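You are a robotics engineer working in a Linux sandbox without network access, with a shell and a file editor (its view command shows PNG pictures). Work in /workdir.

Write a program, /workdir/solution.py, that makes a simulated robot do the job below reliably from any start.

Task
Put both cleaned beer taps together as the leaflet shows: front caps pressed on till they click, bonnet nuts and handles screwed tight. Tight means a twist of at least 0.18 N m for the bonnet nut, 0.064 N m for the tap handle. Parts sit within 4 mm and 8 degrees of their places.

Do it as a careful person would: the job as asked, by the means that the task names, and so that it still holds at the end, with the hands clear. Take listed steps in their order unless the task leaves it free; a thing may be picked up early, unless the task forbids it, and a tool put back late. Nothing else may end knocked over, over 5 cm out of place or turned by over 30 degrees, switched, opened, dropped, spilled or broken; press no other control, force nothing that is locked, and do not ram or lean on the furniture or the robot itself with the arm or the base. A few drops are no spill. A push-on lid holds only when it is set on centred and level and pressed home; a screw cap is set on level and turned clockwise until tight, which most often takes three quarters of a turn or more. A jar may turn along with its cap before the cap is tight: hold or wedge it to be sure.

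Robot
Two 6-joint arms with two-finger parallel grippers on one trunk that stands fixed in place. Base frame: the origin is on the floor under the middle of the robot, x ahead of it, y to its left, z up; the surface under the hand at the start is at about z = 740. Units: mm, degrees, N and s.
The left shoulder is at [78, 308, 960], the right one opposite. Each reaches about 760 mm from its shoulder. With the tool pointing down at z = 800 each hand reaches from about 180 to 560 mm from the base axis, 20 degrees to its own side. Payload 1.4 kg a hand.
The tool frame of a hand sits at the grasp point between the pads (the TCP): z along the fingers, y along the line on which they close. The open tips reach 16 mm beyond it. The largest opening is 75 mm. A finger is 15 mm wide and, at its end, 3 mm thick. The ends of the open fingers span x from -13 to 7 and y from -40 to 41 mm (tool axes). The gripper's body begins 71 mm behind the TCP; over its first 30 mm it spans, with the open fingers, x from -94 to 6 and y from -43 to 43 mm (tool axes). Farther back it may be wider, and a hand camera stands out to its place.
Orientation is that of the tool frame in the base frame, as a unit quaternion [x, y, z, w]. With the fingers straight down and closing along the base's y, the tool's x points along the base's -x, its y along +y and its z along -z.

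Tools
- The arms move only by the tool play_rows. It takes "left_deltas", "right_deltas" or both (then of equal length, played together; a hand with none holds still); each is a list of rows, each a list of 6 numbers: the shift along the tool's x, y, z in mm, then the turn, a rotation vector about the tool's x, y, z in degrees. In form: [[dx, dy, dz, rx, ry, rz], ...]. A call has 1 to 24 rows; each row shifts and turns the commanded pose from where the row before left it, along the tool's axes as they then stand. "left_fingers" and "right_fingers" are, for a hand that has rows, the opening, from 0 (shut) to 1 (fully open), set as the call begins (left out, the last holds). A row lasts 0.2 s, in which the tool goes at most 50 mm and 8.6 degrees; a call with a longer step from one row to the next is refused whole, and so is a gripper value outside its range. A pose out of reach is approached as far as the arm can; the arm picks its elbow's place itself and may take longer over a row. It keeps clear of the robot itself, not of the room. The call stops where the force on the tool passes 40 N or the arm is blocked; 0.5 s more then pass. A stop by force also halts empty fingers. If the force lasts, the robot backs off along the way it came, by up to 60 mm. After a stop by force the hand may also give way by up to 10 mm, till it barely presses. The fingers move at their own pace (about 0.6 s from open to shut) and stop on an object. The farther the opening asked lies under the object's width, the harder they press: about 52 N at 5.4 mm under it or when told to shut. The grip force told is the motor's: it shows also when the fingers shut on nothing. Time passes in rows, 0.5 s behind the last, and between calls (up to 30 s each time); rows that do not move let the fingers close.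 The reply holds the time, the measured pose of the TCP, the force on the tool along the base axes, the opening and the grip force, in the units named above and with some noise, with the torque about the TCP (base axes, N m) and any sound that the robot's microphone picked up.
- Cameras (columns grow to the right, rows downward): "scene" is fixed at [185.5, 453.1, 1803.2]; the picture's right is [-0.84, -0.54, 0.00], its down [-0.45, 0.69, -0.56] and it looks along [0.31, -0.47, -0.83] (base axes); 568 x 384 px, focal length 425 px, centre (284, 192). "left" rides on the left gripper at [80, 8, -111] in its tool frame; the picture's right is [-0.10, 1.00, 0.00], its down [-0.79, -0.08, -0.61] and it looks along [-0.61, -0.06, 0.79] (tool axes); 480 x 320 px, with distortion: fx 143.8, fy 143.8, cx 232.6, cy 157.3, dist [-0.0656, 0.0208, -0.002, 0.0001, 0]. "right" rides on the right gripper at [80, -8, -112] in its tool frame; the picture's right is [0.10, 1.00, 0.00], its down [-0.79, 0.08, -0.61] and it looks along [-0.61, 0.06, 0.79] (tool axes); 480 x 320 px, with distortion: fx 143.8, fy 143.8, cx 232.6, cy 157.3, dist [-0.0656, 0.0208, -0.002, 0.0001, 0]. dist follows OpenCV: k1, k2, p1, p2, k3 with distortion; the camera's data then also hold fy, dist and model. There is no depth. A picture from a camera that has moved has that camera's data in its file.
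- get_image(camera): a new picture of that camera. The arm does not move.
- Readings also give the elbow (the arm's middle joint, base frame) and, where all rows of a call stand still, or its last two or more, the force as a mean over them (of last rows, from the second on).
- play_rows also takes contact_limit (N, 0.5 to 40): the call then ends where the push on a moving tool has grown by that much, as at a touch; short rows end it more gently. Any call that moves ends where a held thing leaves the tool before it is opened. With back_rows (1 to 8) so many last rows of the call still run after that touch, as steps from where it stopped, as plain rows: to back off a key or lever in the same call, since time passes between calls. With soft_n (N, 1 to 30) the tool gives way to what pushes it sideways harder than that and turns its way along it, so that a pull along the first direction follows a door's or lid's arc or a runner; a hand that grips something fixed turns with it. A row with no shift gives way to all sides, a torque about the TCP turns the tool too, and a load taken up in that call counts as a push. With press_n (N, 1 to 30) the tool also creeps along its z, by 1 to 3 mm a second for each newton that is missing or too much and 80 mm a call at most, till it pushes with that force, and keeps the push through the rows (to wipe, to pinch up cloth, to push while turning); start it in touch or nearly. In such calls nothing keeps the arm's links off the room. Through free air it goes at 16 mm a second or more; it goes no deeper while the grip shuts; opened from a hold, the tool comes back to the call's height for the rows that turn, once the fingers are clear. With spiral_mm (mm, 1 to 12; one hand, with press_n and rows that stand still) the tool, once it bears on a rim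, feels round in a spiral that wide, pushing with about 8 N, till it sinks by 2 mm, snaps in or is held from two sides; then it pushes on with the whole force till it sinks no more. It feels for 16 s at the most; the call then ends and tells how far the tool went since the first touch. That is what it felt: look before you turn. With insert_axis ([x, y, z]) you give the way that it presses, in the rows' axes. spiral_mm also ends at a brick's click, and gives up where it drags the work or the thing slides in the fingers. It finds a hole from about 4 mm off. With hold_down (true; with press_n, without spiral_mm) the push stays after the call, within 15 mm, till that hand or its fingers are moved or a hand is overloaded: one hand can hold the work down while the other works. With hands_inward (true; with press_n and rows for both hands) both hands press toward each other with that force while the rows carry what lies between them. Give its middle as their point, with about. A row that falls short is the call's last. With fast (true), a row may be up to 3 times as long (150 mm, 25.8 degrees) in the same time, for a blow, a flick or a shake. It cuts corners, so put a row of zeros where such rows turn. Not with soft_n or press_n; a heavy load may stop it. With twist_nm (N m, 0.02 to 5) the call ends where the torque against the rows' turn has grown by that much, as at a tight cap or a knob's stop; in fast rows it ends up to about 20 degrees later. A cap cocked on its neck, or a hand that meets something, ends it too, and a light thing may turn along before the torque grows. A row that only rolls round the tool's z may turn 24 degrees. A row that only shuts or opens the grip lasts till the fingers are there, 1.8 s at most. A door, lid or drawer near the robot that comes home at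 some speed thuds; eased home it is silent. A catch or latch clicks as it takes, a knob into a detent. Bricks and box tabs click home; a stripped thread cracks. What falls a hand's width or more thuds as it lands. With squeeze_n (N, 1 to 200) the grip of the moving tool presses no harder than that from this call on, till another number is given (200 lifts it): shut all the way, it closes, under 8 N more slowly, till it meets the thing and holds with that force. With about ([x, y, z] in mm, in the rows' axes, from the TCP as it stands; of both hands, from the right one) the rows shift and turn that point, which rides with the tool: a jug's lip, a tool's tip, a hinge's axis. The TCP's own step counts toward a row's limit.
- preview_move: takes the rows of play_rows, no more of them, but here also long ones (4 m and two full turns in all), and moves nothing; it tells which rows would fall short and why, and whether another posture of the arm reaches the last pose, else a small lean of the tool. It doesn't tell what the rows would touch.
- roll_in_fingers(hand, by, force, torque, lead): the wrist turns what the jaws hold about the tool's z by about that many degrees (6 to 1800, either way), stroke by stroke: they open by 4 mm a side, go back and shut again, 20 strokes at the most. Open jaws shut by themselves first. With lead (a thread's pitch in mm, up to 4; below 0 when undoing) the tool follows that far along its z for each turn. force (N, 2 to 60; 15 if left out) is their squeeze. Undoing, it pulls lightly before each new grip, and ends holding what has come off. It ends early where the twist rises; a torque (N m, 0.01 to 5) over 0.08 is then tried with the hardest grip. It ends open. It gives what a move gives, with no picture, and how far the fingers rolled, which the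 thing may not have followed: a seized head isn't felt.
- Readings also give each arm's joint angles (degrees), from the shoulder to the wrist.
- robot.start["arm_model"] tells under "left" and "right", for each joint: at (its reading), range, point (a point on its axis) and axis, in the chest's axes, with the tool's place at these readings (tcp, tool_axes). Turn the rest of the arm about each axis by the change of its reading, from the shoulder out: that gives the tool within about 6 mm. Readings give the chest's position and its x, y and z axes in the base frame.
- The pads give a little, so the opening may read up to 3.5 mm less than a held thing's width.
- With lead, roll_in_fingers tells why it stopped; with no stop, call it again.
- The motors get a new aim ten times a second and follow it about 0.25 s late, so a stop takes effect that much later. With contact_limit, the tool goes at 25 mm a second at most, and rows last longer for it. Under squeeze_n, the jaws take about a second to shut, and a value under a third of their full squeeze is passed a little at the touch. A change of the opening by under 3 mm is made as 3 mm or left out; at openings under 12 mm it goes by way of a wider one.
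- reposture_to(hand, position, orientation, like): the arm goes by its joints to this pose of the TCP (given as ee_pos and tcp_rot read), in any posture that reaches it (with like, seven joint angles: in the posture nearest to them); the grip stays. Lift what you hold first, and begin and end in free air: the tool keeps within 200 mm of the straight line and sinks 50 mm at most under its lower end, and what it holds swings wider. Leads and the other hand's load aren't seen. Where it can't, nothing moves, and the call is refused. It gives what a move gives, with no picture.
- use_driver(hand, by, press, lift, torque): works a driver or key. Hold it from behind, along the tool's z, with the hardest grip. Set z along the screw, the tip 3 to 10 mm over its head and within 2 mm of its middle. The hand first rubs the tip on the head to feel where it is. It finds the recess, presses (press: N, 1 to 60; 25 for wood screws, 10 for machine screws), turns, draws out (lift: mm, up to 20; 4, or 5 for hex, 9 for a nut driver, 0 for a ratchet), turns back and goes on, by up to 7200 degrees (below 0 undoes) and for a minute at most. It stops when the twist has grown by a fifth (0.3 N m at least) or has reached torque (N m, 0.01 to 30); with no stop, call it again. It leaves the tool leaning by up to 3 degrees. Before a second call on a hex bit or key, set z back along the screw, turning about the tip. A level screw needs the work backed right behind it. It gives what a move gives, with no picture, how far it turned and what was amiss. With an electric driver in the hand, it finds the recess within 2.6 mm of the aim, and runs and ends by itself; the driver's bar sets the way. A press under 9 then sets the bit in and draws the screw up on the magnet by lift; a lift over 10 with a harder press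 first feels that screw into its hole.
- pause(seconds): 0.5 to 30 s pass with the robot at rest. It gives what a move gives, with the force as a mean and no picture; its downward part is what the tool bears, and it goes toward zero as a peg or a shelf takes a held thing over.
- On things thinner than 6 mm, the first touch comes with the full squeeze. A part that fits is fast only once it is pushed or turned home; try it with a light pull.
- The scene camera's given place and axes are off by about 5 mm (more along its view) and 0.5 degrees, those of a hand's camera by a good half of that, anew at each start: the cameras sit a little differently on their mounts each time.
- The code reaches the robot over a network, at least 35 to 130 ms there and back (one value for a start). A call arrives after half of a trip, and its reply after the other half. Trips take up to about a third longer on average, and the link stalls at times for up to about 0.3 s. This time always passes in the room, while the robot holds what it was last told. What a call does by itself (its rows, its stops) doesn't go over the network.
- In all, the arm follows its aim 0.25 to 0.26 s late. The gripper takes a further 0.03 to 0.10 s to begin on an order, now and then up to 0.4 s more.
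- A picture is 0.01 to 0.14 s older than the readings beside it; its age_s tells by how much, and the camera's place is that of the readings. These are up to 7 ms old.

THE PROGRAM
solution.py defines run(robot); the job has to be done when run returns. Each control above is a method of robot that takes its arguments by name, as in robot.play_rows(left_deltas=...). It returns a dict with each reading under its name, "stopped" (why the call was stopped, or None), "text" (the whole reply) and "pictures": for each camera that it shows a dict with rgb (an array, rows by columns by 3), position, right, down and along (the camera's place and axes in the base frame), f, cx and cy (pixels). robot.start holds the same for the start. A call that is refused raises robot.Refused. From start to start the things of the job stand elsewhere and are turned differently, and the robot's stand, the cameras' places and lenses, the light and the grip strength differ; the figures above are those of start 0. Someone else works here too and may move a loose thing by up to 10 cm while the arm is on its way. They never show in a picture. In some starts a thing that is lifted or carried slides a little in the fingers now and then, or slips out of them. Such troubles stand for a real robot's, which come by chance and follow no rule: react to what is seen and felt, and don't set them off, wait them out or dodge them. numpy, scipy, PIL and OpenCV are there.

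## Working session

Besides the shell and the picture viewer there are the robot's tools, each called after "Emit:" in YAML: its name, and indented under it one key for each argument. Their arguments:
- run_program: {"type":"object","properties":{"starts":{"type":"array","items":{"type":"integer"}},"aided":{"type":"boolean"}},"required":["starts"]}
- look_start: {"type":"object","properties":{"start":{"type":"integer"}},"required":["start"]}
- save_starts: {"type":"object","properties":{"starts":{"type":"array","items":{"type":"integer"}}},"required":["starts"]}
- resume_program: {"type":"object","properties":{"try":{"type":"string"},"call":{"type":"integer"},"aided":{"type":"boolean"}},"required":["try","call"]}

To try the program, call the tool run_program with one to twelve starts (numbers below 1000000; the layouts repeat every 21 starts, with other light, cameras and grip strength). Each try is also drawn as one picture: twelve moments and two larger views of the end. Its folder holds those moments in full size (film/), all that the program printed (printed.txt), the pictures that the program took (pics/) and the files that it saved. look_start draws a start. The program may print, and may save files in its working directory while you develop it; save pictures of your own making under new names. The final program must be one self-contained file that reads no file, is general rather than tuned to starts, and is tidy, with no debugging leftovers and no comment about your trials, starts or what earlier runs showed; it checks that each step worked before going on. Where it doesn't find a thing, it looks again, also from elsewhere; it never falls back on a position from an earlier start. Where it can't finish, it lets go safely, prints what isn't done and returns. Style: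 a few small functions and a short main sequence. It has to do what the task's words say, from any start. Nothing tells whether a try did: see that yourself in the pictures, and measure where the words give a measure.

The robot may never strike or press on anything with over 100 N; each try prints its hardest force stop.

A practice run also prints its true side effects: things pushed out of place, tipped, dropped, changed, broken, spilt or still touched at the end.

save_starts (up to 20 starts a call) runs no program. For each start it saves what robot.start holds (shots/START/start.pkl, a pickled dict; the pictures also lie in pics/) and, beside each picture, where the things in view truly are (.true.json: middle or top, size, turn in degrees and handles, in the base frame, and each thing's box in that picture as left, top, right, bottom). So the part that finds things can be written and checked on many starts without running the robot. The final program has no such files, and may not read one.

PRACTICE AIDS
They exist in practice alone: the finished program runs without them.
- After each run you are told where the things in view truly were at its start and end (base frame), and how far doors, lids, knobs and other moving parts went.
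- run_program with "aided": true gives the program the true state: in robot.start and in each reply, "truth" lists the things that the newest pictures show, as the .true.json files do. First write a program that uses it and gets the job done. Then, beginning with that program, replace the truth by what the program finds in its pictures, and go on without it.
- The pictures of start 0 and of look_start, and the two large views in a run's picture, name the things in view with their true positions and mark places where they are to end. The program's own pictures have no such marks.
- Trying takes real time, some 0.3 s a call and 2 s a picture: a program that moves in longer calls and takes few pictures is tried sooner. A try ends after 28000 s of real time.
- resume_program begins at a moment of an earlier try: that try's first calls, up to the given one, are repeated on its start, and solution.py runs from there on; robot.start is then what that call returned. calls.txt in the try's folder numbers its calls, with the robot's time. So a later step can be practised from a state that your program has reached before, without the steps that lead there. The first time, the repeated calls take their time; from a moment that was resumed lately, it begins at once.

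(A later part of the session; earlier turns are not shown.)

```bash
cd /workdir; cat src/base.py src/vision.py src/models.py
```

```text
import collections
import contextlib
import copy
import functools
import itertools

import cv2
import numpy as np
from scipy.linalg import block_diag
from scipy.ndimage import gaussian_filter1d
from scipy.spatial import ConvexHull
from scipy.spatial.distance import cdist
from scipy.spatial.transform import Rotation

# ---------------------------------------------------------------- geometry

X, Y, Z = np.eye(3)
RANDOM = np.random.default_rng(0)


def vec(*v):
    return np.array(v, float)


def norm(v):
    return np.sqrt(np.einsum("...i,...i", v, v))


def unit(v):
    return v / np.maximum(norm(v), 1e-12)[..., None]


def turn(rotvec):
    """Rotation matrix of a rotation vector in degrees."""
    return cv2.Rodrigues(np.radians(np.asarray(rotvec, float)))[0]


def turn_of(R):
    return Rotation.from_matrix(R).as_rotvec(degrees=True)


def frame(p=(0, 0, 0), R=np.eye(3)):
    T = np.eye(4)
    T[:3, :3], T[:3, 3] = R, p
    return T


def spin(rotvec):
    return frame(R=turn(rotvec))


inv = np.linalg.inv


def apply(T, points):
    return np.asarray(points, float) @ T[:3, :3].T + T[:3, 3]


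def local(T, points):
    """The points in the frame T."""
    return (points - T[:3, 3]) @ T[:3, :3]


def shifted(T, by):
    return frame(T[:3, 3] + by, T[:3, :3])


def nudged(T, step, pivot=None):
    """T turned by step[3:] about the pivot (else its own origin) and shifted by step[:3], along the outer axes."""
    pivot = T[:3, 3] if pivot is None else pivot
    R = turn(step[3:])
    return frame(pivot + R @ (T[:3, 3] - pivot) + step[:3], R @ T[:3, :3])


def step_to(A, B):
    """The step for which nudged(A, step) is B."""
    return np.r_[B[:3, 3] - A[:3, 3], turn_of(B[:3, :3] @ A[:3, :3].T)]


def pace(poses, speed):
    """Places on a way through the poses (1.5 is midway between the second and third), at most speed apart, eased."""
    steps = [step_to(A, B) for A, B in zip(poses, poses[1:])]
    ends = np.cumsum([0] + [max(norm(s[:3]), norm(s[3:]) * 5.5, .01) for s in steps])
    eased = np.sin(np.linspace(-np.pi / 2, np.pi / 2, int(ends[-1] / speed * 1.5) + 3)[1:]) / 2 + .5
    return np.interp(eased * ends[-1], ends, range(len(ends)))


def between(keys, places):
    return np.transpose([np.interp(places, range(len(keys)), column) for column in np.transpose(keys)])


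def tool(p, yaw=0, pitch=0):
    """Tool pose whose z leans by pitch from straight down toward the heading yaw."""
    return frame(p, turn(Z * yaw) @ turn(-Y * pitch) @ np.diag([-1., 1, -1]))


# ---------------------------------------------------------------- shapes, and matching them to pictures

ANY, NOT_GREEN, BRIGHT, DARK = vec(0, 0, 0), vec(1.5, -3, 1.5), vec(.4, .2, .4), vec(-.3, -.4, -.3)


def edge(a, b, n1=X, n2=-X, cue=ANY, trust=1.):
    """Marks along the edge from a to b between faces with the normals n1 and n2; without those, a bare line."""
    a, b = np.array(a, float), np.array(b, float)
    n = int(norm(b - a) / 1.2) + 1
    return np.c_[a + (b - a) * (np.arange(n)[:, None] + .5) / n, np.tile(np.r_[(b - a) / n, n1, n2, cue, trust], (n, 1))]


class Solid:
    """Convex solid. cue: colour weights that are higher inside its outline than outside; trust: weight of its edges."""

    def __init__(self, corners, cue=ANY, trust=1.):
        self.corners, self.cue, self.trust = np.array(corners, float), cue, trust
        hull = ConvexHull(self.corners)
        self.planes = np.unique(hull.equations.round(5), axis=0)
        marks = []
        for i, j in zip(*np.nonzero(hull.neighbors > np.arange(len(hull.neighbors))[:, None])):
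            a, b = hull.points[np.delete(hull.simplices[i], j)]
            n1, n2 = hull.equations[[i, hull.neighbors[i, j]], :3]
            if n1 @ n2 < .9999:
                marks.append(edge(a, b, n1, n2, cue, trust))
        self.marks = np.vstack(marks)


def box(x, y, z, *look):
    return Solid(list(itertools.product(x, y, z)), *look)


def rod(a, b, radii, *look, sides=20):
    """Cylinder or cone from a to b."""
    a, b = np.array(a, float), np.array(b, float)
    u, v = np.linalg.svd([b - a])[2][1:]
    ring = np.array([u * np.cos(t) + v * np.sin(t) for t in np.arange(sides) * 2 * np.pi / sides])
    radii = np.broadcast_to(radii, 2)
    return Solid(np.vstack([a + radii[0] * ring, b + radii[1] * ring]), *look)


class Shape:
    """Rigid set of solids and bare lines."""

    def __init__(self, solids, lines=()):
        self.solids = solids
        self.marks = np.vstack([np.zeros((0, 16))] + [s.marks for s in solids if s.trust] + list(lines))
        self.balls = np.reshape([np.r_[s.corners.mean(0), norm(s.corners - s.corners.mean(0)).max()] for s in solids], (-1, 4))

    def hides(self, eye, points, margin):
        """Which points lie behind a solid grown by margin."""
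        hidden = np.zeros(len(points), bool)
        rays, centres = unit(points - eye), self.balls[:, :3] - eye
        near = (centres ** 2).sum(1) - np.maximum(rays @ centres.T, 0) ** 2 < (self.balls[:, 3] + 2 * abs(margin)) ** 2
        for i in np.flatnonzero(near.any(0)):
            planes, chosen = self.solids[i].planes, near[:, i]
            a = (planes[:, :3] @ eye + planes[:, 3] - margin)[:, None]
            b = planes[:, :3] @ points[chosen].T + planes[:, 3:] - margin
            t = a / (a - b + 1e-9)
            enter = np.where(a > 0, np.where(b < 0, t, 2), 0).max(0)
            hidden[chosen] |= enter < np.where((a < 0) & (b > 0), t, 1).min(0)
        return hidden

    def gaps(self, points, most):
        """Distance of each point from the solids, told up to most."""
        gaps = np.full(len(points), float(most))
        near = cdist(self.balls[:, :3], points) < self.balls[:, 3:] + most
        for i in np.flatnonzero(near.any(1)):
            planes, chosen = self.solids[i].planes, near[i]
            gaps[chosen] = np.minimum(gaps[chosen], (planes[:, :3] @ points[chosen].T + planes[:, 3:]).max(0))
        return gaps


class Picture:
    """A picture with its camera's pose; screens lists the (shape, pose, margin) that block parts of the view."""

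    def __init__(self, shot):
        self.rgb = shot["rgb"].astype(np.float32)
        self.pose = frame(shot["position"], Rotation.from_matrix(np.transpose([shot["right"], shot["down"], shot["along"]])).as_matrix())
        self.f, self.centre = shot["f"], vec(shot["cx"], shot["cy"])
        self.dist = np.array(shot.get("dist", np.zeros(5)), float)
        self.screens = []

    @property
    def eye(self):
        return self.pose[:3, 3]

    def pixels(self, points):
        """Where the points show; far outside for those that the lens cannot see."""
        c = (points - self.eye) @ self.pose[:3, :3]
        depth = np.maximum(c[..., 2], np.hypot(c[..., 0], c[..., 1]) / 2.6)
        x, y = c[..., 0] / depth, c[..., 1] / depth
        k1, k2, p1, p2, k3 = self.dist
        r2 = x * x + y * y
        g = 1 + r2 * (k1 + r2 * (k2 + r2 * k3))
        return self.centre + self.f * np.stack([x * g + 2 * p1 * x * y + p2 * (r2 + 2 * x * x),
                                                y * g + p1 * (r2 + 2 * y * y) + 2 * p2 * x * y], -1)

    def inside(self, uv, border=3):
        return ((uv > border) & (uv < vec(*self.rgb.shape[1::-1]) - 1 - border)).all(-1)

    def screened(self, points):
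        hidden = np.zeros(len(points), bool)
        for shape, pose, margin in self.screens:
            hidden |= shape.hides(local(pose, self.eye), local(pose, points), margin)
        return hidden

    def toward(self, point, radius):
        """The picture with only those screens that matter near this point."""
        view = copy.copy(self)
        view.screens = [(shape, pose, margin) for shape, pose, margin in self.screens
                        if shape.hides(local(pose, self.eye), local(pose, [point]), radius)[0]]
        return view

    def colours(self, uv):
        flat = uv.reshape(len(uv), -1, 2).astype(np.float32)
        return cv2.remap(self.rgb, flat, None, cv2.INTER_CUBIC, borderMode=cv2.BORDER_REPLICATE).reshape(uv.shape[:-1] + (3,))

    def outline(self, shape, pose, most):
        """Visible edge points of a shape: places, pixels, outward normals in the picture, cues and trusts."""
        eye, m = local(pose, self.eye), shape.marks
        sight = unit(eye - m[:, :3])
        facing = np.c_[(sight * m[:, 6:9]).sum(1), (sight * m[:, 9:12]).sum(1)]
        rim = facing[:, 0] * facing[:, 1] < 0
        keep = rim | ((facing.min(1) > 0) & ((m[:, 6:9] * m[:, 9:12]).sum(1) < .8))
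        m, rim = m[keep], rim[keep]
        points = apply(pose, m[:, :3])
        uv = self.pixels(points)
        along = self.pixels(apply(pose, m[:, :3] + m[:, 3:6] * .1)) - uv
        length = norm(along) * 10 * self.inside(uv)
        spacing = max(1.5, length.sum() / most)
        i = np.flatnonzero(np.diff(np.cumsum(length) // spacing, prepend=0))
        i = i[~(shape.hides(eye, m[i, :3], -.1) | self.screened(points[i]))]
        normals = unit(along[i])[:, ::-1] * (1, -1)
        outward = self.pixels(apply(pose, m[i, :3] + .1 * (m[i, 6:9] + m[i, 9:12]))) - uv[i]
        normals *= np.where((outward * normals).sum(1) < 0, -1, 1)[:, None]
        return points[i], uv[i], normals, m[i, 12:15] * rim[i, None], m[i, 15] * np.where(rim[i], 1, .6) * spacing / 1.5

    def edges_across(self, uv, normals, cues, reach):
        """Offsets and strengths of the clearest edges on each normal."""
        s = np.arange(-reach - 2, reach + 2.01, .5)
        sideways = normals[:, None, None, ::-1] * (1, -1) * vec(-1, 0, 1)[:, None]
        strip = self.colours(uv[:, None, None] + s[:, None, None] * normals[:, None, None] + sideways)
        profile = strip.mean(2)
        slope = gaussian_filter1d(profile, 1.1, axis=1, order=1) * 2
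        size = np.where(cues.any(1)[:, None], -(slope * cues[:, None]).sum(2), norm(slope) / 1.7)
        askew = (norm(strip[:, :, 2] - strip[:, :, 0]) / 2 / (norm(slope) + 3)) ** 2
        contrast = np.maximum(size - 1.5, 0) / (profile.mean(2) + 40)
        a, b, c = size[:, :-2], size[:, 1:-1], size[:, 2:]
        strength = (contrast / (contrast + .05) * np.exp(-askew / .3))[:, 1:-1] * ((b > a) & (b >= c))
        offset = s[1:-1] + .25 * (a - c) / np.minimum(a - 2 * b + c, -1e-6)
        best = np.argsort(-strength, 1)[:, :2 + int(reach / 4)]
        return np.take_along_axis(offset, best, 1), np.take_along_axis(strength, best, 1)


def align(A, offsets, strengths, trust, seeds, widths):
    """Climbs from each seed x to where the shifts A x meet edges; gives the best x, its score and the edges' weights."""
    x = seeds
    squares = (A[:, :, None] * A[:, None]).reshape(len(A), -1)
    for width in widths:
        miss = offsets - (x @ A.T)[..., None]
        pull = strengths * np.exp(-.5 * np.minimum((miss / width) ** 2, 50))
        total = pull.sum(2) + .15
        weight = (1 - .15 / total) * trust
        score = np.log(total / .15) @ trust - (x ** 2).sum(1) / 2
        H = (weight @ squares).reshape(len(x), x.shape[1], -1) / width ** 2 + np.eye(x.shape[1])
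        g = ((pull * miss).sum(2) / total * trust) @ A / width ** 2 - x
        x = x + np.linalg.solve(H, g[..., None])[..., 0]
    best = score.argmax()
    return x[best], score[best], weight[best]


class Match:
    """Pose of a shape from its edges in pictures. The columns of freedom are the steps by which it may be off."""

    def __init__(self, pictures, shape, pose, freedom, pivot=None, most=700, limits=(24, 5, 1.5)):
        self.pose, self.step, self.support, self.seen, self.score = pose, np.zeros(6), 0, 0, 0
        self.information = np.zeros((6, 6))
        pivot = pose[:3, 3] if pivot is None else pivot
        x = np.zeros(freedom.shape[1])
        for limit in limits:
            views = [(p,) + p.outline(shape, self.pose, most / len(pictures) * (.6 if limit > 5 else 1)) for p in pictures]
            views = [v for v in views if len(v[1])]
            if not views:
                return
            J = np.vstack([self.shifts(p, points, uv, normals, pivot + self.step[:3]) for p, points, uv, normals, *_ in views])
            A = J @ freedom
            spread = np.percentile(norm(A), 80)
            reach = np.clip(np.ceil(3 * spread), 1.5, limit)
            offsets, strengths = map(np.vstack, zip(*[p.edges_across(uv, normals, cues, reach) for p, _, uv, normals, cues, _ in views]))
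            trust = np.concatenate([v[-1] for v in views])
            self.seen = trust.sum()
            trust = trust * min(.5, 100 / trust.sum())
            seeds = x + RANDOM.normal(size=(1 + int(8 * reach) * (limit > 5), len(x))) * 1.2
            seeds[0] = x
            widths = np.r_[np.geomspace(max(reach / 4, .6), .6, 8), .5, .5]
            x, self.score, weight = align(A, offsets + (A @ x)[:, None], strengths, trust, seeds, widths)
            self.step = freedom @ x
            self.pose = nudged(pose, self.step, pivot)
        self.information = J.T @ (J * weight[:, None]) / .5 ** 2
        self.support = weight.sum() / trust.sum()
        self.views, self.weight = views, weight / trust

    @staticmethod
    def shifts(picture, points, uv, normals, pivot):
        """How far each edge point moves along its normal for a unit step of the shape."""
        slope = ((picture.pixels(points + .05 * np.eye(3)[:, None]) - uv) * normals).sum(2).T / .05
        return np.c_[slope, np.radians(np.cross(points - pivot, slope))]


# ---------------------------------------------------------------- the station, the parts and the gripper
# The station's frame has its origin on the table, midway between the taps' necks; x points away from the robot.

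LEFT, RIGHT = 1, -1
TAP_Y, BORE_Z, NECK_TOP, SPIGOT_X = 58, 100.5, 126.5, -29
BAR_TOP, SLOT_X, SLOT_Y = 128, 55.1, 112
TRAY_Y, TRAY_TOP = 300, 10
UNSEEN = (ANY, 0)


def span(middle, half):
    return middle - half, middle + half


def station_side(side):
    y, tray = side * TAP_Y, side * TRAY_Y
    return [
        box((-175, 54.7), span(tray, 100), (1, TRAY_TOP), NOT_GREEN),
        box(span(-60, 11.9), span(tray + 60, 11.9), (9, 30.3), ANY, .7),
        box(span(12, 9.8), span(tray - 40, 14.8), (9, 28.3), ANY, .7),
        box((-144, -106.5), span(tray + 60, 3.5), (9, 21.5), ANY, .5),
        rod((12, tray + 60, 9), (12, tray + 60, 22), 3.5, *UNSEEN, sides=8),
        box(span(-123, 12), span(tray, 9), (9, 17), *UNSEEN),
        rod((55, side * 100, 5), (55, side * 100, 76), 9, ANY, .3),
        box(span(SLOT_X, 3.5), span(side * SLOT_Y, 7.7), (BAR_TOP - 1, BAR_TOP + .2)),
        rod((35.3, y, BORE_Z), (41, y, BORE_Z), 17.1, ANY, .5),
        rod((-21.3, y, BORE_Z), (36, y, BORE_Z), 13.9),
        rod((SPIGOT_X + 1, y, BORE_Z), (-20, y, BORE_Z), 9.7, ANY, .5),
        rod((SPIGOT_X, y, BORE_Z), (-27, y, BORE_Z), 8.2),
        rod((0, y, BORE_Z), (0, y, NECK_TOP), 12),
        rod((0, y, NECK_TOP - 1), (0, y, NECK_TOP + .2), 9, ANY, .5),
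        rod((21.3, y, 90), (4.8, y, 46), 6, ANY, .5),
        box((15, 37), (y + side * 14, y + side * 32), (82, 105), *UNSEEN)]


STATION = Shape([box((-8.6, 91.1), span(0, 140), (1.5, 5.5), ANY, .7), box((40.2, 70), span(0, 134.7), (74.8, BAR_TOP))]
                + station_side(LEFT) + station_side(RIGHT))


def turned(profile, *look):
    """Convex body of revolution about z, from pairs of a height and a radius."""
    rings = [rod(Z * a, Z * b, (r, s)).corners for (a, r), (b, s) in zip(profile, profile[1:])]
    return Solid(np.unique(np.vstack(rings).round(6), axis=0), *look)


def hole(at, radius):
    return rod(Z * at * .9, Z * (at + np.sign(at) * .2), radius, DARK)


class Kind:
    """A kind of part; it goes on along its -z. grip: where along z it is held; width: the opening there."""

    def __init__(self, name, solids, grip, width, tilts, round=True):
        self.name, self.shape, self.grip, self.width, self.tilts, self.round = name, Shape(solids), grip, width, tilts, round
        self.like, self.corners = (self,), np.vstack([s.corners for s in solids])
        self.half = self.corners[:, 2].max().round()
        heights = np.linspace(-self.half + width / 4, self.half - width / 4, 5)
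        self.balls = np.array([(0, 0, z, min(width * .6, 25)) for z in heights])


BRASS = vec(.9, .1, -1)
PISTON = Kind("piston", [box(span(0, 5.5), span(0, 5.5), (-26, 15), BRASS), rod(Z * 14, Z * 34, 3.5, ANY, .6),
                         rod(Z * -25.9, Z * -34, (5.3, 1.5), ANY, .5), box((4, 5.7), span(0, 2.5), (-7.5, .5), DARK)], 10, 11, [90], False)
CAP = Kind("front cap", [turned([(10, 11), (8, 13.2), (-10, 13.2)]), hole(-10, 10.3)], 2, 26.5, [0, 90, 180])
LEVER = Kind("ball lever", [rod(Z * -6, Z * 34, 3.9), rod(Z * -34, Z * -16, 2.5, ANY, .5),
                            turned([(-11 - 8 * np.cos(a), 8 * np.sin(a)) for a in np.linspace(.35, 2.65, 7)])], 22, 8, [84], False)
WASHER = Kind("ball washer", [rod(Z * -6, Z * 6, 8), hole(6, 4.4), hole(-6, 4.4)], 3, 16, [0, 35, 90])
NUT = Kind("bonnet nut", [turned([(-11, 16.2), (8.5, 16.2), (11, 14)]), hole(11, 4.6), hole(-11, 12.3)], 2, 32.5, [0, 90, 180])
COLLAR = Kind("brass collar", [rod(Z * -6, Z * 6, 10), hole(6, 4.6), hole(-6, 4.6)], 3, 20, [0, 35, 90])
HANDLE = Kind("tap handle", [turned([(-47, 8), (28, 12.8), (38, 12.5), (44, 9.5), (47, 5)]), hole(-47, 4.3)], -20, 20, [86.5])
BADGE = Kind("badge", [rod((-3, 0, 10.7), (3, 0, 10.7), 24.8, sides=32), box(span(0, 2.8), span(0, 7), (-35.5, -12))],
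             10.7, 49.6, [90], False)
RINGS = WASHER.like = COLLAR.like = WASHER, COLLAR
CUPS = NUT.like = CAP.like = NUT, CAP
AHEAD = spin(-Y * 90)

PAD = vec(1, 0, 9)
FINGER = [(7, 16, 1.5), (-3.5, 16, 1.5), (7, -14, 6.3), (-29, -14, 3), (7, -54, 22.5), (-60, -54, 20)]


@functools.lru_cache(None)
def gripper(opening):
    """What the gripper hides from its own camera."""
    solids = [box((-96, 10), span(0, 46), (-92, -68), *UNSEEN), rod((-44, 0, -220), (-44, 0, -90), 31, *UNSEEN, sides=10),
              box((-96, 10), span(0, opening / 2 + 27), (-74, -52), *UNSEEN)]
    for side, piece in itertools.product((LEFT, RIGHT), (FINGER[:4], FINGER[2:])):
        solids.append(Solid([(x, side * (opening / 2 + y), z) for x, z, thick in piece for y in (0, thick)], *UNSEEN))
    return Shape(solids)


def gripper_edges(side):
    """The edges that the open gripper shows to its own camera; the right one mirrors the left."""
    both = [[(7.6, 36.4, 8.7), (7.6, 39.3, -43.3)], [(-8.9, 36.9, 8.7), (-40.9, 38.4, -29.3)],
            [(7.6, 38.7, 14.7), (7.6, 43.8, -13.7), (7.6, 60, -53), (7.6, 60.7, -61.3)]]
    lines = both + [np.multiply(line, (1, -1, 1)) for line in both] + [
        [(-38.5, 27.4, -86), (-38.5, 27.4, -108)], [(-35, -26.6, -86), (-35, -26.6, -108)],
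        [(3, -56, -66.8), (-29, -56, -66.8)], [(7.1, -2, -74.7), (7.1, -22, -74.7)], [(7.1, 5, -64.6), (7.1, 26, -64.6)]]
    return Shape([], [edge(*np.multiply(ends, (1, side, 1))) for line in lines for ends in zip(line, line[1:])])


@functools.lru_cache(None)
def hand_balls(opening):
    """Balls (x, y, z, radius) that cover the hand with room to spare, but for the finger tips."""
    finger = [(6, 1, 15, 1), (1.5, 1, 15, 1), (-2.5, 1, 15, 1), (5, 1.5, 8, 2), (-1, 1.5, 8, 2), (-8, 1.5, 8, 2),
              (4, 2, 0, 3.5), (-5, 2, 0, 3.5), (-14, 2, 0, 3.5), (3, 3, -10, 5), (-10, 3, -10, 5), (-22, 3, -10, 5)]
    finger += [(x, 5, -22, 8) for x in (1, -15, -31)] + [(x, 8, -37, 12) for x in (-2, -22, -42)]
    finger += [(x, 12, -57, 17) for x in (-5, -30, -55, -75)]
    balls = [(x, side * (opening / 2 + y), z, r) for x, y, z, r in finger for side in (LEFT, RIGHT)]
    balls += [(x, y, -81, 22) for x in (-6, -31, -57, -82) for y in (-32, 0, 32)]
    balls += [(-44, 0, -115, 38), (-44, 0, -165, 46), (-44, 0, -200, 46), (84, 0, -116, 27)]
    return np.array(balls + [(x, 0, -150 + x * .35, 14) for x in (0, 25, 50)], float)
```

```bash
cd /workdir; cat src/arm.py src/move.py
```

```text
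# ---------------------------------------------------------------- the arms

JOINTS = [0, 1, 3, 4, 5, 6]


class Trouble(Exception):
    """A step did not go as planned."""


def wrapped(angle):
    return (angle + 180) % 360 - 180


class Chain:
    """Kinematics of one arm as its motors see it, in the robot's base frame."""

    def __init__(self, start, name):
        model = start["arm_model"][name]
        chest = frame(start["chest position"], np.transpose(start["chest axes"]))
        self.at = np.array(model["at"])[JOINTS]
        self.limits = np.array(model["range"])[JOINTS].T
        self.points = apply(chest, model["point"])[JOINTS]
        self.axes = unit(np.array(model["axis"])[JOINTS] @ chest[:3, :3].T)
        self.tcp = chest @ frame(model["tcp"], Rotation.from_matrix(np.transpose(model["tool_axes"])).as_matrix())

    def links(self, q):
        """Tool pose, and the joints' points and axes."""
        T, points, axes = np.eye(4), [], []
        for point, axis, angle in zip(self.points, self.axes, q - self.at):
            points.append(apply(T, point))
            axes.append(T[:3, :3] @ axis)
            R = turn(axis * angle)
            T = T @ frame(point - R @ point, R)
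        return T @ self.tcp, np.array(points), np.array(axes)

    def pose(self, q):
        return self.links(q)[0]

    def jacobian(self, q, at=(0, 0, 0)):
        T, points, axes = self.links(q)
        return np.vstack([np.radians(np.cross(axes, apply(T, at) - points)).T, axes.T])

    def load(self, q):
        """Torque of the arm's own weight on each joint, N m."""
        T, p, axes = self.links(q)
        centres = np.array([p[0], (p[1] + p[2]) / 2, (p[2] + p[3]) / 2, (p[3] + p[4]) / 2, p[5], apply(T, (-42, 0, -100))])
        weights = np.triu(np.ones((6, 6))) * vec(0, 1.47, .98, .47, .4, .7) * 9.81e-3
        levers = weights @ centres - weights.sum(1)[:, None] * p
        return levers[:, 0] * axes[:, 1] - levers[:, 1] * axes[:, 0]

    def solve(self, T):
        """Joint angles for one or many tool poses, and the degrees left to the nearest limit."""
        p, axes = self.points, self.axes
        wrist = p[5] + axes[5] * (axes[5] @ (p[4] - p[5]))

        def in_plane(T):
            """The wrist's place and axes in the arm's upright plane, as complex numbers."""
            M = T @ inv(self.tcp)
            w, roll = M[..., :3, :3] @ wrist + M[..., :3, 3] - p[0], M[..., :3, :3] @ axes[5]
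            out = unit(w * (1, 1, 0))
            flat = lambda v: (v * out).sum(-1) + 1j * v[..., 2]
            pitch = flat(roll) / abs(flat(roll))
            swing = np.einsum("...i,...ij->...j", out * pitch.imag[..., None] - Z * pitch.real[..., None], M[..., :3, :3])
            return (flat, flat(w), pitch, np.arctan2(out[..., 1], out[..., 0]) * np.sign(axes[0, 2]),
                    -np.arcsin((roll * np.cross(Z, out)).sum(-1).clip(-1, 1)),
                    -np.arctan2(np.cross(axes[4], swing) @ axes[5], swing @ axes[4]))

        flat, w0, pitch0, *angles0 = in_plane(self.tcp)
        _, w, pitch, *angles = in_plane(T)
        upper, fore = flat(p[2] - p[1]), flat(p[3] - p[2])
        reach = w - (w0 - flat(p[3] - p[0])) * pitch / pitch0 - flat(p[1] - p[0])
        bend = np.arccos(np.clip((abs(reach) ** 2 - abs(upper) ** 2 - abs(fore) ** 2) / (2 * abs(upper * fore)), -1, 1))
        elbow = bend + np.angle(fore / upper)
        shoulder = -np.angle(reach / (upper + fore * np.exp(-1j * elbow)))
        base, swing, roll = (a - a0 for a, a0 in zip(angles, angles0))
        q = wrapped(self.at + np.degrees(np.stack([base, shoulder, elbow, -np.angle(pitch / pitch0) - shoulder - elbow, swing, roll], -1)))
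        return q, np.minimum(np.minimum(q - self.limits[0], self.limits[1] - q).min(-1), (np.degrees(bend) - 12) / 2)


class Calibration:
    """Kalman filter for where the tool and its camera truly are in the station's frame."""

    BASE, ZERO, BEND, MOUNT, WANDER = (slice(i, i + 6) for i in range(0, 30, 6))
    SPREAD = np.r_[15, 15, 5, .7, .7, 1.5, 1.5, 1.5, 1.5, 2.5, 2, 2, 0, .15, .25, .6, .4, .3,
                   2.5, 2, 3, .35, .35, .35, .8, .8, .8, .2, .2, .2]

    def __init__(self, chain, station, mount):
        self.chain, self.base, self.nominal_mount = chain, inv(station), mount
        self.x, self.P = np.zeros(30), np.diag(self.SPREAD ** 2)
        self.last = chain.at

    def tool(self, q, x=None):
        x = self.x if x is None else x
        T = self.chain.pose(q + x[self.ZERO] + x[self.BEND] * self.chain.load(q))
        return nudged(self.base @ nudged(T, x[self.BASE], self.chain.points[0]), x[self.WANDER])

    def mount(self, x=None):
        return nudged(self.nominal_mount, (self.x if x is None else x)[self.MOUNT])

    def rough(self, T):
        """Joint angles and their margins for many poses at once."""
        q, margin = self.chain.solve(inv(nudged(np.eye(4), self.x[self.BASE], self.chain.points[0])) @ inv(self.base) @ T)
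        return q - self.x[self.ZERO], margin - 3

    def solve(self, T):
        q = self.rough(T)[0]
        for _ in range(3):
            aim = self.chain.pose(q)
            q = q + self.chain.solve(aim @ inv(self.tool(q)) @ T)[0] - self.chain.solve(aim)[0]
        if abs(step_to(self.tool(q), T)).max() > 1 or (q != q.clip(*self.chain.limits)).any():
            raise Trouble("a pose is out of reach")
        return q

    def travel(self, q):
        """What the model leaves unexplained is forgotten as the arm moves on."""
        keep = np.ones(30)
        keep[self.WANDER] = .9 * np.exp(-norm(q - self.last) / 30)
        self.x, self.last = self.x * keep, q
        self.P = self.P * np.outer(keep, keep) + np.diag(self.SPREAD ** 2 * (1 - keep ** 2))

    def sight(self, picture, shape, camera, x, P):
        """The match of the shape in the picture, and the filter's state after it."""
        picture.pose = camera(x)
        H = np.array([step_to(picture.pose, camera(x + .01 * e)) * 100 for e in np.eye(30)]).T
        S = H @ P @ H.T
        match = Match([picture], shape, np.eye(4), np.linalg.cholesky(S) * 1.3, picture.eye)
        gain, after = P @ H.T @ inv(S), inv(inv(S) + match.information)
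        return match, x + gain @ step_to(picture.pose, inv(match.pose) @ picture.pose), P - gain @ (S - after) @ gain.T

    def learn(self, picture, shape, camera, searches=0):
        """Learns from a shape in whose frame the camera stands at camera(x); searches more widely if it fits badly."""
        best = self.sight(picture, shape, camera, self.x, self.P)
        doubt, good = np.r_[self.SPREAD[self.BASE] * .7, np.zeros(24)], max(.54, best[0].support + .07)
        for _ in range(searches):
            if best[0].support < .54 and best[0].seen > 200:
                other = self.sight(picture, shape, camera, RANDOM.normal(self.x, doubt), self.P + np.diag(doubt ** 2))
                best = other if other[0].support > good else best
        self.support = best[0].support
        if self.support > .4:
            _, self.x, self.P = best
        return self.support > .4


class Arm:
    """Moves one arm to true poses in the station's frame, in spite of the friction in its soft joints."""

    SAG = vec(0, .15, .35, -.15, 0, 0)
    KNEE = vec(.13, .1, .16, .2, .08, .14)
    GAIN = vec(.92, .95, .98, .86, .73, .89)
    SCATTER = vec(.07, .13, .17, .12, .07, .07)
    STIFFNESS = np.radians(vec(80, 80, 80, 10, 10, 10))

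    def __init__(self, robot, side, station):
        self.robot, self.side, self.name = robot, side, "left" if side == LEFT else "right"
        self.chain = Chain(robot.start, self.name)
        self.read(robot.start)
        self.command, self.calls, self.held, self.exit, self.snapped = None, 0, None, None, False
        self.home = tool((-230, side * 400, 220), 0, 30)
        picture = Picture(robot.start["pictures"][self.name])
        self.model = Calibration(self.chain, station, inv(self.chain.pose(self.q)) @ picture.pose)
        self.model.learn(picture, gripper_edges(side), self.model.mount)

    def read(self, reply):
        told = frame(reply[self.name + "_ee_pos"], Rotation.from_quat(reply[self.name + "_tcp_rot"]).as_matrix())
        q = np.array(reply[self.name + "_joint angles"])[JOINTS]
        J = self.chain.jacobian(q)
        self.q = q + np.linalg.solve(J.T @ J + np.eye(6), J.T @ step_to(self.chain.pose(q), told))
        self.reply, self.width = reply, reply[self.name + "_gripper_width"]

    @property
    def pose(self):
        return self.model.tool(self.q)

    def picture(self, screens):
        """A new picture, placed by the station's edges in it; the calibration learns from it."""
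        picture, model = Picture(self.robot.get_image(camera=self.name)["pictures"][self.name]), self.model
        model.travel(self.q)
        picture.screens = screens + [(gripper(round(self.width)), self.pose, 2)]
        picture.placed = model.learn(picture, STATION, lambda x: model.tool(self.q, x) @ model.mount(x), searches=4)
        picture.pose = self.pose @ model.mount()
        picture.screens = [(gripper(round(self.width)), self.pose, 1)]
        return picture

    def friction(self, q):
        """How far each joint's aim has to lead before the joint moves."""
        _, points, axes = self.chain.links(q)
        out = (points[2:4] - points[1]) @ np.cross(axes[1], Z)
        return vec(.42, np.clip(.51 + .00176 * out.sum(), .6, 1.8), .98, .98, .75, .78)

    def call(self, control, **arguments):
        try:
            self.read(getattr(self.robot, control)(**arguments))
        except self.robot.Refused as refusal:
            raise Trouble(refusal)
        self.snapped |= "snap" in self.reply["text"]
        return self.reply["stopped"]

    def reposture(self, q):
        """Goes by the joints; after this the commanded pose is known exactly."""
        T = self.chain.pose(np.clip(q - self.SAG, *self.chain.limits))
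        self.call("reposture_to", hand=self.name, position=T[:3, 3].tolist(), like=np.insert(q, 2, 0).tolist(),
                  orientation=Rotation.from_matrix(T[:3, :3]).as_quat().tolist())
        self.command, self.calls = T, 0

    def rest(self):
        """Takes all strain off the joints."""
        self.reposture(self.q)

    def rows(self, rows, **options):
        stopped = self.call("play_rows", **{self.name + "_deltas": rows}, **options)
        self.calls += 1
        if stopped:
            self.rest()
            raise Trouble(stopped)

    def play(self, aims):
        rows = []
        for q in aims:
            step = step_to(self.command, self.chain.pose(np.clip(q - self.SAG, *self.chain.limits)))
            n = int(max(norm(step[:3]) / 48, norm(step[3:]) / 8.4)) + 1
            for _ in range(n):
                rows.append((step.reshape(2, 3) / n @ self.command[:3, :3]).ravel().tolist())
                self.command = nudged(self.command, step / n)
        for i in range(0, len(rows), 24):
            self.rows(rows[i:i + 24])

    def fingers(self, opening, squeeze=200):
        self.rows([[0] * 6], squeeze_n=squeeze, **{self.name + "_fingers": min(opening / 75, 1)})

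    def run(self, path, relax=True):
        """One set of joint angles for each row; every joint's aim leads by its friction."""
        if relax and self.calls > 12:
            self.rest()
        lead, aims = np.zeros(6), []
        for a, b in zip([self.q, *path], path):
            lead = np.clip(lead + (b - a) / .15, -1, 1)
            aims.append(b + lead * self.friction(b))
        self.play(aims + [aims[-1]] + [path[-1]] * relax)

    def follow(self, poses, relax=True):
        self.run([self.model.solve(T) for T in poses], relax)

    def line(self, goal, speed):
        start = self.pose
        self.follow([nudged(start, step_to(start, goal) * t) for t in pace([start, goal], speed)])

    def note_exit(self, direction, distance):
        """Notes how the hand is to leave the tight place it is in or goes into."""
        self.exit = direction, direction @ self.pose[:3, 3] + distance

    def withdraw(self):
        if self.exit:
            (direction, level), self.exit = self.exit, None
            self.line(shifted(self.pose, direction * max(level - direction @ self.pose[:3, 3], 0)), 12)

    def bearing(self, q, force, at):
        """How far each joint's aim has to lead for the tool's point `at` to press with this force."""
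        return np.degrees(force @ self.chain.jacobian(q, at)[:3]) / 1000 / self.STIFFNESS

    def pulse(self, dq, extra=0):
        """A small step of some joints while the others stick."""
        beyond = self.KNEE * np.log(np.expm1(np.clip(abs(dq) / self.GAIN / self.KNEE, .01, 200)))
        aim = self.q + np.sign(dq) * (self.friction(self.q) + beyond + extra)
        self.play([aim, aim, self.q + dq * .8])

    def best_step(self, error, tolerance, at):
        """Joint step with the least expected error; joints that would only add scatter stay still."""
        J = np.array([step_to(self.pose @ frame(at), self.model.tool(self.q + .1 * e) @ frame(at)) * 10 for e in np.eye(6)]).T
        A, b = J / tolerance[:, None], error / tolerance
        gain = (A ** 2).sum(0)
        best = (b @ b, np.zeros(6))
        for used in map(np.array, list(itertools.product((False, True), repeat=6))[1:]):
            dq, B = np.zeros(6), A[:, used]
            dq[used] = np.linalg.solve(B.T @ B + np.diag(.04 * gain[used]), B.T @ b)
            cost = ((b - A @ dq) ** 2).sum() + gain[used] @ (self.SCATTER ** 2 + .04 * dq ** 2)[used]
            best = min(best, (cost, dq), key=lambda c: c[0])
        return best[1]

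    def settle(self, goal, tolerance, at=PAD, lean=1.2):
        """Pulses until the tool's point `at` is within the tolerance along each axis."""
        tolerance, extra = np.r_[np.broadcast_to(tolerance, 3), [lean] * 3], np.zeros((2, 6))
        for _ in range(12):
            error = step_to(self.pose @ frame(at), goal @ frame(at))
            dq = self.best_step(error, tolerance, at) * (abs(error) > tolerance).any()
            if not dq.any():
                return
            before, way = self.q, (dq > 0).astype(int)
            self.pulse(dq, extra[way, range(6)])
            extra[way, range(6)] += np.clip(.6 * (dq - self.q + before) * np.sign(dq), -.3, .3)
```

```bash
cd /workdir; cat src/find.py src/bench.py
```

```text
# ---------------------------------------------------------------- finding the station and the loose parts

TABLE_Z = 740
CELL = 2


def grid(x, y):
    return np.stack(np.meshgrid(np.arange(*x, CELL), np.arange(*y, CELL), 0., indexing="ij"), -1)[:, :, 0]


GRID = grid((-256, 280), (-580, 580))


def ground(points):
    """Height of the table, the tray or the plate under each point."""
    x, y = points[..., 0], abs(points[..., 1])
    return TRAY_TOP * ((abs(x + 60) < 115) & (abs(y - TRAY_Y) < 100)) + 5.5 * ((abs(x - 41.2) < 50) & (y < 140))


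def disc(radius):
    return cv2.getStructuringElement(cv2.MORPH_ELLIPSE, (radius // CELL * 2 + 1,) * 2)


def log_colours(picture, points):
    return np.log(picture.colours(picture.pixels(points)).clip(0) + 15)


def find_station(picture):
    """The station's pose in the robot's frame, from the gaps that its trays and plate leave in the green mat."""
    area, near = grid((50, 950), (-850, 750)) + Z * (TABLE_Z + 8), grid((-240, 140), (-480, 480))
    colours = log_colours(picture, area)
    green = (colours[..., 1] - np.maximum(colours[..., 0], colours[..., 2])).clip(0, .17)
    green = (green - cv2.blur(green, (45, 45))) * picture.inside(picture.pixels(area))
    best = (0, None)
    for yaw in range(-16, 17, 4):
        mat = np.float32(ground(near @ turn(Z * yaw)) == 0)
        _, score, _, (j, i) = cv2.minMaxLoc(cv2.matchTemplate(green, mat - cv2.blur(mat, (45, 45)), cv2.TM_CCORR))
        best = max(best, (score, frame(area[i, j] - near[0, 0] - Z * 8, turn(Z * yaw))), key=lambda b: b[0])
    pose = Match([picture], STATION, best[1], np.diag([6, 6, 1, .3, .3, 1.5])).pose
    return frame((*pose[:2, 3], TABLE_Z), turn(Z * turn_of(pose[:3, :3])))


class Part:
    def __init__(self, kind, pose, support=1., evidence=0.):
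        self.kind, self.pose, self.support, self.evidence = kind, pose, support, evidence
        self.in_hand = self.gripped = None
        self.fitted, self.sure = False, pose[2, 3] - ground(pose[:3, 3]) > 16

    @property
    def place(self):
        return self.pose[:3, 3]

    def overlaps(self, other):
        return any(a.kind.shape.gaps(local(a.pose, [b.place]), 50)[0] < b.kind.balls[0, 3] / 2 for a, b in ((self, other), (other, self)))


class Map:
    """The bench from above. walls: the distance of each cell from large things that stand on the mat."""

    def __init__(self, pictures):
        heights = ground(GRID)
        floor, mat = GRID + Z * heights[..., None], heights == 0
        surfaces = [cv2.erode(np.uint8(heights == h), disc(2)) for h in np.unique(heights)]
        self.layers, bare = [], ~mat
        for picture in pictures:
            sight = unit(floor - picture.eye)
            seen = picture.inside(picture.pixels(floor)) & (sight[..., 2] < -.33)
            seen[seen] = ~picture.screened(floor[seen] + sight[seen] * 1.5 + Z * 2)
            colours = log_colours(picture, floor)
            light, hue = sum(self.contrast(colours, np.float32(seen * surface)) for surface in surfaces)
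            weight = seen * sum(surfaces) * -sight[..., 2] ** 3 * (picture.f / norm(floor - picture.eye)) ** 2
            self.layers.append((np.float32(sight / sight[..., 2:])[..., 1::-1], np.float32(weight), light, hue))
            green = colours @ vec(-.5, 1, -.5)
            bare |= seen & (green > .42 * np.percentile(np.r_[green[seen & mat], .3], 70))
        large = cv2.morphologyEx(np.uint8(~bare & (GRID[..., 0] > 55)), cv2.MORPH_OPEN, disc(30))
        self.walls = cv2.distanceTransform(1 - large, cv2.DIST_L2, 5).clip(0, 200) * CELL

    @staticmethod
    def contrast(colours, mask):
        """How much each cell of a surface differs in light and in hue from the surface around it."""
        trust = mask
        for size in ((51, 51), (41, 41), (25, 25)):
            change = colours - cv2.blur(colours * trust[..., None], size) / (cv2.blur(trust, size)[..., None] + 1e-6)
            light = change @ np.full(3, 1 / 3, np.float32)
            hue = norm(change - light[..., None])
            trust = mask / (1 + ((np.maximum(light, -.7 * light) ** 2 + 9 * hue ** 2) / .15 ** 2) ** 2)
        return mask * np.array([light, hue])

    def solid(self, height, dark):
        """How surely something fills each cell at this height; dark weighs what is darker than the ground."""
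        cells, sums = np.float32((GRID - GRID[0, 0])[..., 1::-1]), 0
        for slope, weight, light, hue in self.layers:
            odd = np.maximum((1 - dark) * light, -dark * light) ** 2 + (4 * hue) ** 2
            sums = sums + cv2.remap(np.dstack([weight * np.log(.05 + odd / (odd + .05)), weight]),
                                    (cells - height * slope) / CELL, None, cv2.INTER_LINEAR)
        return np.exp((sums[..., 0] - .03) / (sums[..., 1] + .01))

    def blobs(self, kind, rests, height, dark):
        """The poses in which a part would fill a blob, the likeliest first."""
        solid, scores = self.solid(height, dark), []
        for rest in rests:
            inner = np.zeros((2 * int(kind.half / CELL) + 17,) * 2, np.float32)
            for piece in kind.shape.solids:
                cells = apply(rest, piece.corners)[:, 1::-1] / CELL + len(inner) // 2
                cv2.fillConvexPoly(inner, cv2.convexHull(np.int32(cells * 16)), 1, shift=4)
            outer = cv2.dilate(inner, disc(8)) - inner
            scores.append(cv2.filter2D(solid, -1, inner / inner.sum() - outer / outer.sum()))
        scores = np.float32(scores) * (self.walls > 8)
        best = scores.max(0)
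        peaks = np.argwhere((best == cv2.dilate(best, disc(14))) & (best > .08))
        return [resting(kind, rests[scores[:, i, j].argmax()], GRID[i, j]) for i, j in sorted(peaks, key=lambda p: -best[tuple(p)])]


def rests(kind, step):
    """The ways in which a part can lie, at headings a step apart."""
    return [spin(Z * yaw) @ spin(-Y * tilt) for tilt in kind.tilts
            for yaw in range(0, 1 if tilt % 180 == 0 else 180 if kind in RINGS and tilt == 90 else 360, step)]


def resting(kind, rest, place):
    return shifted(rest, vec(*place[:2], ground(place) - apply(rest, kind.corners)[:, 2].min()))


def locate(pictures, kind, pose, spread, **options):
    """The part of this kind that rests near this pose."""
    upright = abs(pose[2, 2]) > .995
    freedom = (1, 1, .2, .3, .3, .001 if kind.round else 1) if upright else (1, 1, .7, 1.5, 1.5, 4 if kind.half < 20 else 2)
    match = Match(pictures, kind.shape, pose, np.diag(freedom) * spread, **options)
    return Part(kind, match.pose, match.support, (match.support - .22) * match.seen ** .5)


def identify(pictures, kind, pose):
    """The part that fits best where one like this seemed to be."""
    place = pose[:3, 3]
    if kind in RINGS + CUPS:
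        guesses = [(k, resting(k, rest, place)) for k in kind.like for rest in rests(k, 30 if k is CAP else 45)]
    elif place[2] - ground(place) < 15:
        guesses = [(kind, nudged(pose, vec(*pose[:3, 2] * along, 0, 0, yaw))) for along in (-14, 0, 14) for yaw in (0, 180)]
    else:
        guesses = [(kind, nudged(pose, vec(0, 0, 0, 0, 0, yaw))) for yaw in (-15, 0, 15)]
    pictures = [p for p in pictures if p.inside(p.pixels(place), 8) and not p.screened(place[None] + Z * 5)[0]]
    pictures = [p.toward(place, 15 + kind.half) for p in sorted(pictures, key=lambda p: norm(p.eye - place))[:4]]
    rough = [locate(pictures, *guess, 3 + kind.half / 20, most=240, limits=(16, 3)) for guess in guesses]
    fine = [locate(pictures, part.kind, part.pose, 1.5) for part in sorted(rough, key=lambda part: -part.evidence)[:3]]
    return max(fine, key=lambda part: part.evidence)


def holders(side):
    """Where the parts stand that have a holder on the tray."""
    y = side * TRAY_Y
    return [(PISTON, frame((-130, y + 60, 27)) @ AHEAD), (LEVER, frame((-60, y + 60, 48))),
            (HANDLE, frame((12, y + 60, 57))), (BADGE, frame((12, y - 40, 47)))]


def find_parts(pictures, known):
    """The walls on the bench, and the known parts with those that the pictures show."""
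    parts = list(known)

    def missing(kind):
        return max(2 * len(kind.like) - sum(part.kind in kind.like for part in parts), 0)

    def add(candidates):
        for part in sorted(candidates, key=lambda part: -part.evidence):
            if part.support > .3 and missing(part.kind) and not any(map(part.overlaps, parts)):
                parts.append(part)
                for picture in pictures:
                    picture.screens.append((part.kind.shape, part.pose, 1))

    add([identify(pictures, kind, pose) for kind, pose in holders(LEFT) + holders(RIGHT) if missing(kind)])
    bench_map, candidates = Map(pictures), []
    for kind, height, dark in ((COLLAR, 8, .1), (CAP, 21, 0), (HANDLE, 7, .7), (PISTON, 7, .1), (LEVER, 7, .1), (BADGE, 5, .3)):
        if missing(kind):
            poses = bench_map.blobs(kind, rests(kind, 15) if kind.half > 20 else [np.eye(4)], height, dark)
            poses = [pose for pose in poses if not any(map(Part(kind, pose).overlaps, parts))]
            candidates += [identify(pictures, kind, pose) for pose in poses[:missing(kind) + 8]]
    add(candidates)
    return bench_map.walls, parts


# ---------------------------------------------------------------- what stands where, and ways past it

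PLAY = 14
VIEWS = np.array([(yaw, pitch) for yaw in range(-90, 91, 10) for pitch in range(-10, 71, 10)])
SURVEY = [(-170, 420, 260, 10), (40, 420, 260, 20), (-70, 300, 210, 20), (60, 200, 260, 20), (110, 20, 270, 55), (-150, 110, 260, 10)]
NEAR_VIEWS = [(-35, 45, .27), (0, 20, 0), (35, 45, .27)]


class Bench:
    """The two arms and the parts that are known."""

    def __init__(self, robot):
        station = find_station(Picture(robot.start["pictures"]["scene"]))
        self.arms = {side: Arm(robot, side, station) for side in (LEFT, RIGHT)}
        self.parts = [Part(kind, pose) for kind, pose in holders(LEFT) + holders(RIGHT)]
        self.walls, self.surveys, self.stale = np.maximum(150 - GRID[..., 0], 0), 0, True
        for arm in self.arms.values():
            arm.reposture(arm.model.solve(arm.home))

    def clearance(self, poses, balls, but=None, most=20):
        """The least gap between the balls and anything else, for each pose of their frame."""
        points = (balls[:, :3] @ poses[:, :3, :3].transpose(0, 2, 1) + poses[:, None, :3, 3]).reshape(-1, 3)
        reach = most + balls[:, 3].max()
        i, j = np.int32((points - GRID[0, 0])[:, :2] / CELL).clip(0, np.subtract(self.walls.shape, 1)).T
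        gaps = np.min([points[:, 2], STATION.gaps(points, reach), np.maximum(self.walls[i, j], points[:, 2] - 270)], 0)
        for part in self.parts:
            if part.in_hand is None and part is not but:
                gaps = np.minimum(gaps, part.kind.shape.gaps(local(part.pose, points), reach))
        return (gaps.reshape(len(poses), -1) - balls[:, 3]).min(1).clip(None, most)

    def route(self, arm, goal):
        """Goes to the goal by the shortest way that keeps well clear."""
        arm.withdraw()
        start, balls = arm.pose, hand_balls(round(arm.width))
        if arm.held:
            balls = np.vstack([balls, np.c_[apply(arm.held.in_hand, arm.held.kind.balls[:, :3]), arm.held.kind.balls[:, 3]]])

        def stops(pose, q):
            poses = np.array([shifted(pose, vec(-back, 0, up)) for back in (0, 50, 110) for up in (0, 40, 90, 160)][1:])
            return [(pose, q)] + [(T, arm.model.solve(T)) for T in poses[arm.model.rough(poses)[1] > 2]]

        leaving, coming = stops(start, arm.q), stops(goal, arm.model.solve(goal))
        ends = self.clearance(np.array([start, goal]), balls)
        ways = [tuple(zip(leaving[0], a, b, coming[0])) for a in leaving for b in coming]
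        for way, keys in sorted(ways, key=lambda way: norm(np.diff(np.array(way[0])[:, :3, 3], axis=0)).sum()):
            poses = np.array([arm.model.tool(q) for q in between(keys, pace(way, 18))])
            away = cdist(poses[:, :3, 3], [start[:3, 3], goal[:3, 3]])
            if (self.clearance(poses, balls) > np.minimum((ends - 1.5 + away / 8).min(1), 16)).all():
                return arm.run(between(keys, pace(way, 40)))
        raise Trouble("no clear way")

    def travel(self, arm, goal):
        """Takes one arm to the goal; the other goes home first."""
        other = self.arms[-arm.side]
        if norm((other.pose - other.home)[:3, 3]) > 60:
            self.route(other, other.home)
        self.route(arm, goal)

    def look(self, arm, *at):
        """A picture in which all but the given parts count as screens."""
        if arm.held:
            arm.held.pose = arm.pose @ arm.held.in_hand
        picture = arm.picture([(part.kind.shape, part.pose, 1.5) for part in self.parts])
        picture.screens += [(STATION, np.eye(4), -1)] + [(part.kind.shape, part.pose, 0) for part in self.parts if part not in at]
        return picture

    def glance(self, arm, point, distance, yaw, pitch, slant=.14):
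        """Turns the hand's camera on the point, from as near to this yaw and pitch as it can; tells whether it could."""
        poses = np.array([tool((0, 0, 0), *view) for view in VIEWS])
        poses[:, :3, 3] = point - poses[:, :3, :3] @ (arm.model.mount()[:3, 3] + distance * unit(vec(-slant, 0, 1)))
        margin = arm.model.rough(poses)[1]
        heading = np.degrees(np.arctan2(*(point - apply(arm.model.base, arm.chain.points[0]))[1::-1]))
        cost = norm((VIEWS - (heading + yaw, pitch)) * (.6, 1)) + 60 / margin.clip(1)
        usable = (margin > 2) & (self.clearance(poses, hand_balls(round(arm.width))) > 12)
        for pose in poses[usable][np.argsort(cost[usable])[:3]]:
            with contextlib.suppress(Trouble):
                self.travel(arm, pose)
                return True
        return False

    def survey(self):
        """Looks over the bench with both hands for the loose parts, from other places each time."""
        loose, pictures = [part for part in self.parts if not part.fitted], []
        for side, arm in self.arms.items():
            self.travel(arm, arm.home)
            arm.fingers(75)
            pictures.append(self.look(arm, *loose))
            for x, y, distance, pitch in SURVEY:
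                dx, dy, yaw = RANDOM.normal(size=3) * 20 * min(self.surveys, 2)
                if self.glance(arm, vec(x + dx, side * y + dy, 0), distance, yaw, pitch):
                    pictures.append(self.look(arm, *loose))
        pictures = [picture for picture in pictures if picture.placed]
        if len(pictures) < 4:
            raise Trouble("the station is not in sight")
        self.walls, self.parts = find_parts(pictures, [part for part in self.parts if part.fitted])
        self.surveys, self.stale = self.surveys + 1, False

    def forget(self, part):
        """Gives up a part that is not where it was; if it was clearly there, the bench has changed."""
        self.parts.remove(part)
        self.stale |= part.support > .4

    def inspect(self, part):
        """Makes sure of a lying part's kind and pose from near by."""
        arm = min(self.arms.values(), key=lambda arm: norm(part.place - apply(arm.model.base, arm.chain.points[0])))
        if arm.width < 70:
            arm.withdraw()
            arm.fingers(75)
        pictures = [self.look(arm, part) for view in NEAR_VIEWS if self.glance(arm, part.place, 120 + part.kind.half, *view)]
        if pictures:
            found = identify(pictures, part.kind, part.pose)
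            if found.support < .36 or any(found.overlaps(other) for other in self.parts if other.sure and other is not part):
                return self.forget(part)
            part.kind, part.pose, part.support = found.kind, found.pose, found.support
        part.sure = True

    def choose(self, kind, side):
        """A loose part of this kind, best one from this side."""
        for _ in range(8):
            likely = [part for part in self.parts if not part.fitted and part.kind in ((kind,) if part.sure else kind.like)]
            if self.stale or not likely:
                self.survey()
                continue
            part = min(likely, key=lambda part: (side * part.place[1] < 0, part.kind is not kind, -part.support))
            if not part.sure:
                self.inspect(part)
            if part.sure and part.kind is kind:
                return part
        raise Trouble(f"no {kind.name} found")

    def watch(self, arm):
        """Finds how the held part sits in the fingers, also if it has slid."""
        part, R = arm.held, arm.pose[:3, :3]
        picture, pose = self.look(arm, part), arm.pose @ part.gripped
        ray = unit(pose[:3, 3] - picture.eye)
        across = (np.eye(3) - np.outer(ray, ray)) @ R
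        firm, slid = (Match([picture], part.kind.shape, pose, block_diag(across * shifts, R * turns), apply(arm.pose, PAD))
                      for shifts, turns in (((.7, .5, .7), (.7, 2, .7)), ((4, .5, 4), (1, 9, 1))))
        if slid.support > max(firm.support + .07, .4):
            firm, part.gripped = slid, inv(arm.pose) @ slid.pose
        part.pose = firm.pose if firm.support > .25 else pose
        part.in_hand = inv(arm.pose) @ part.pose
        return firm
```

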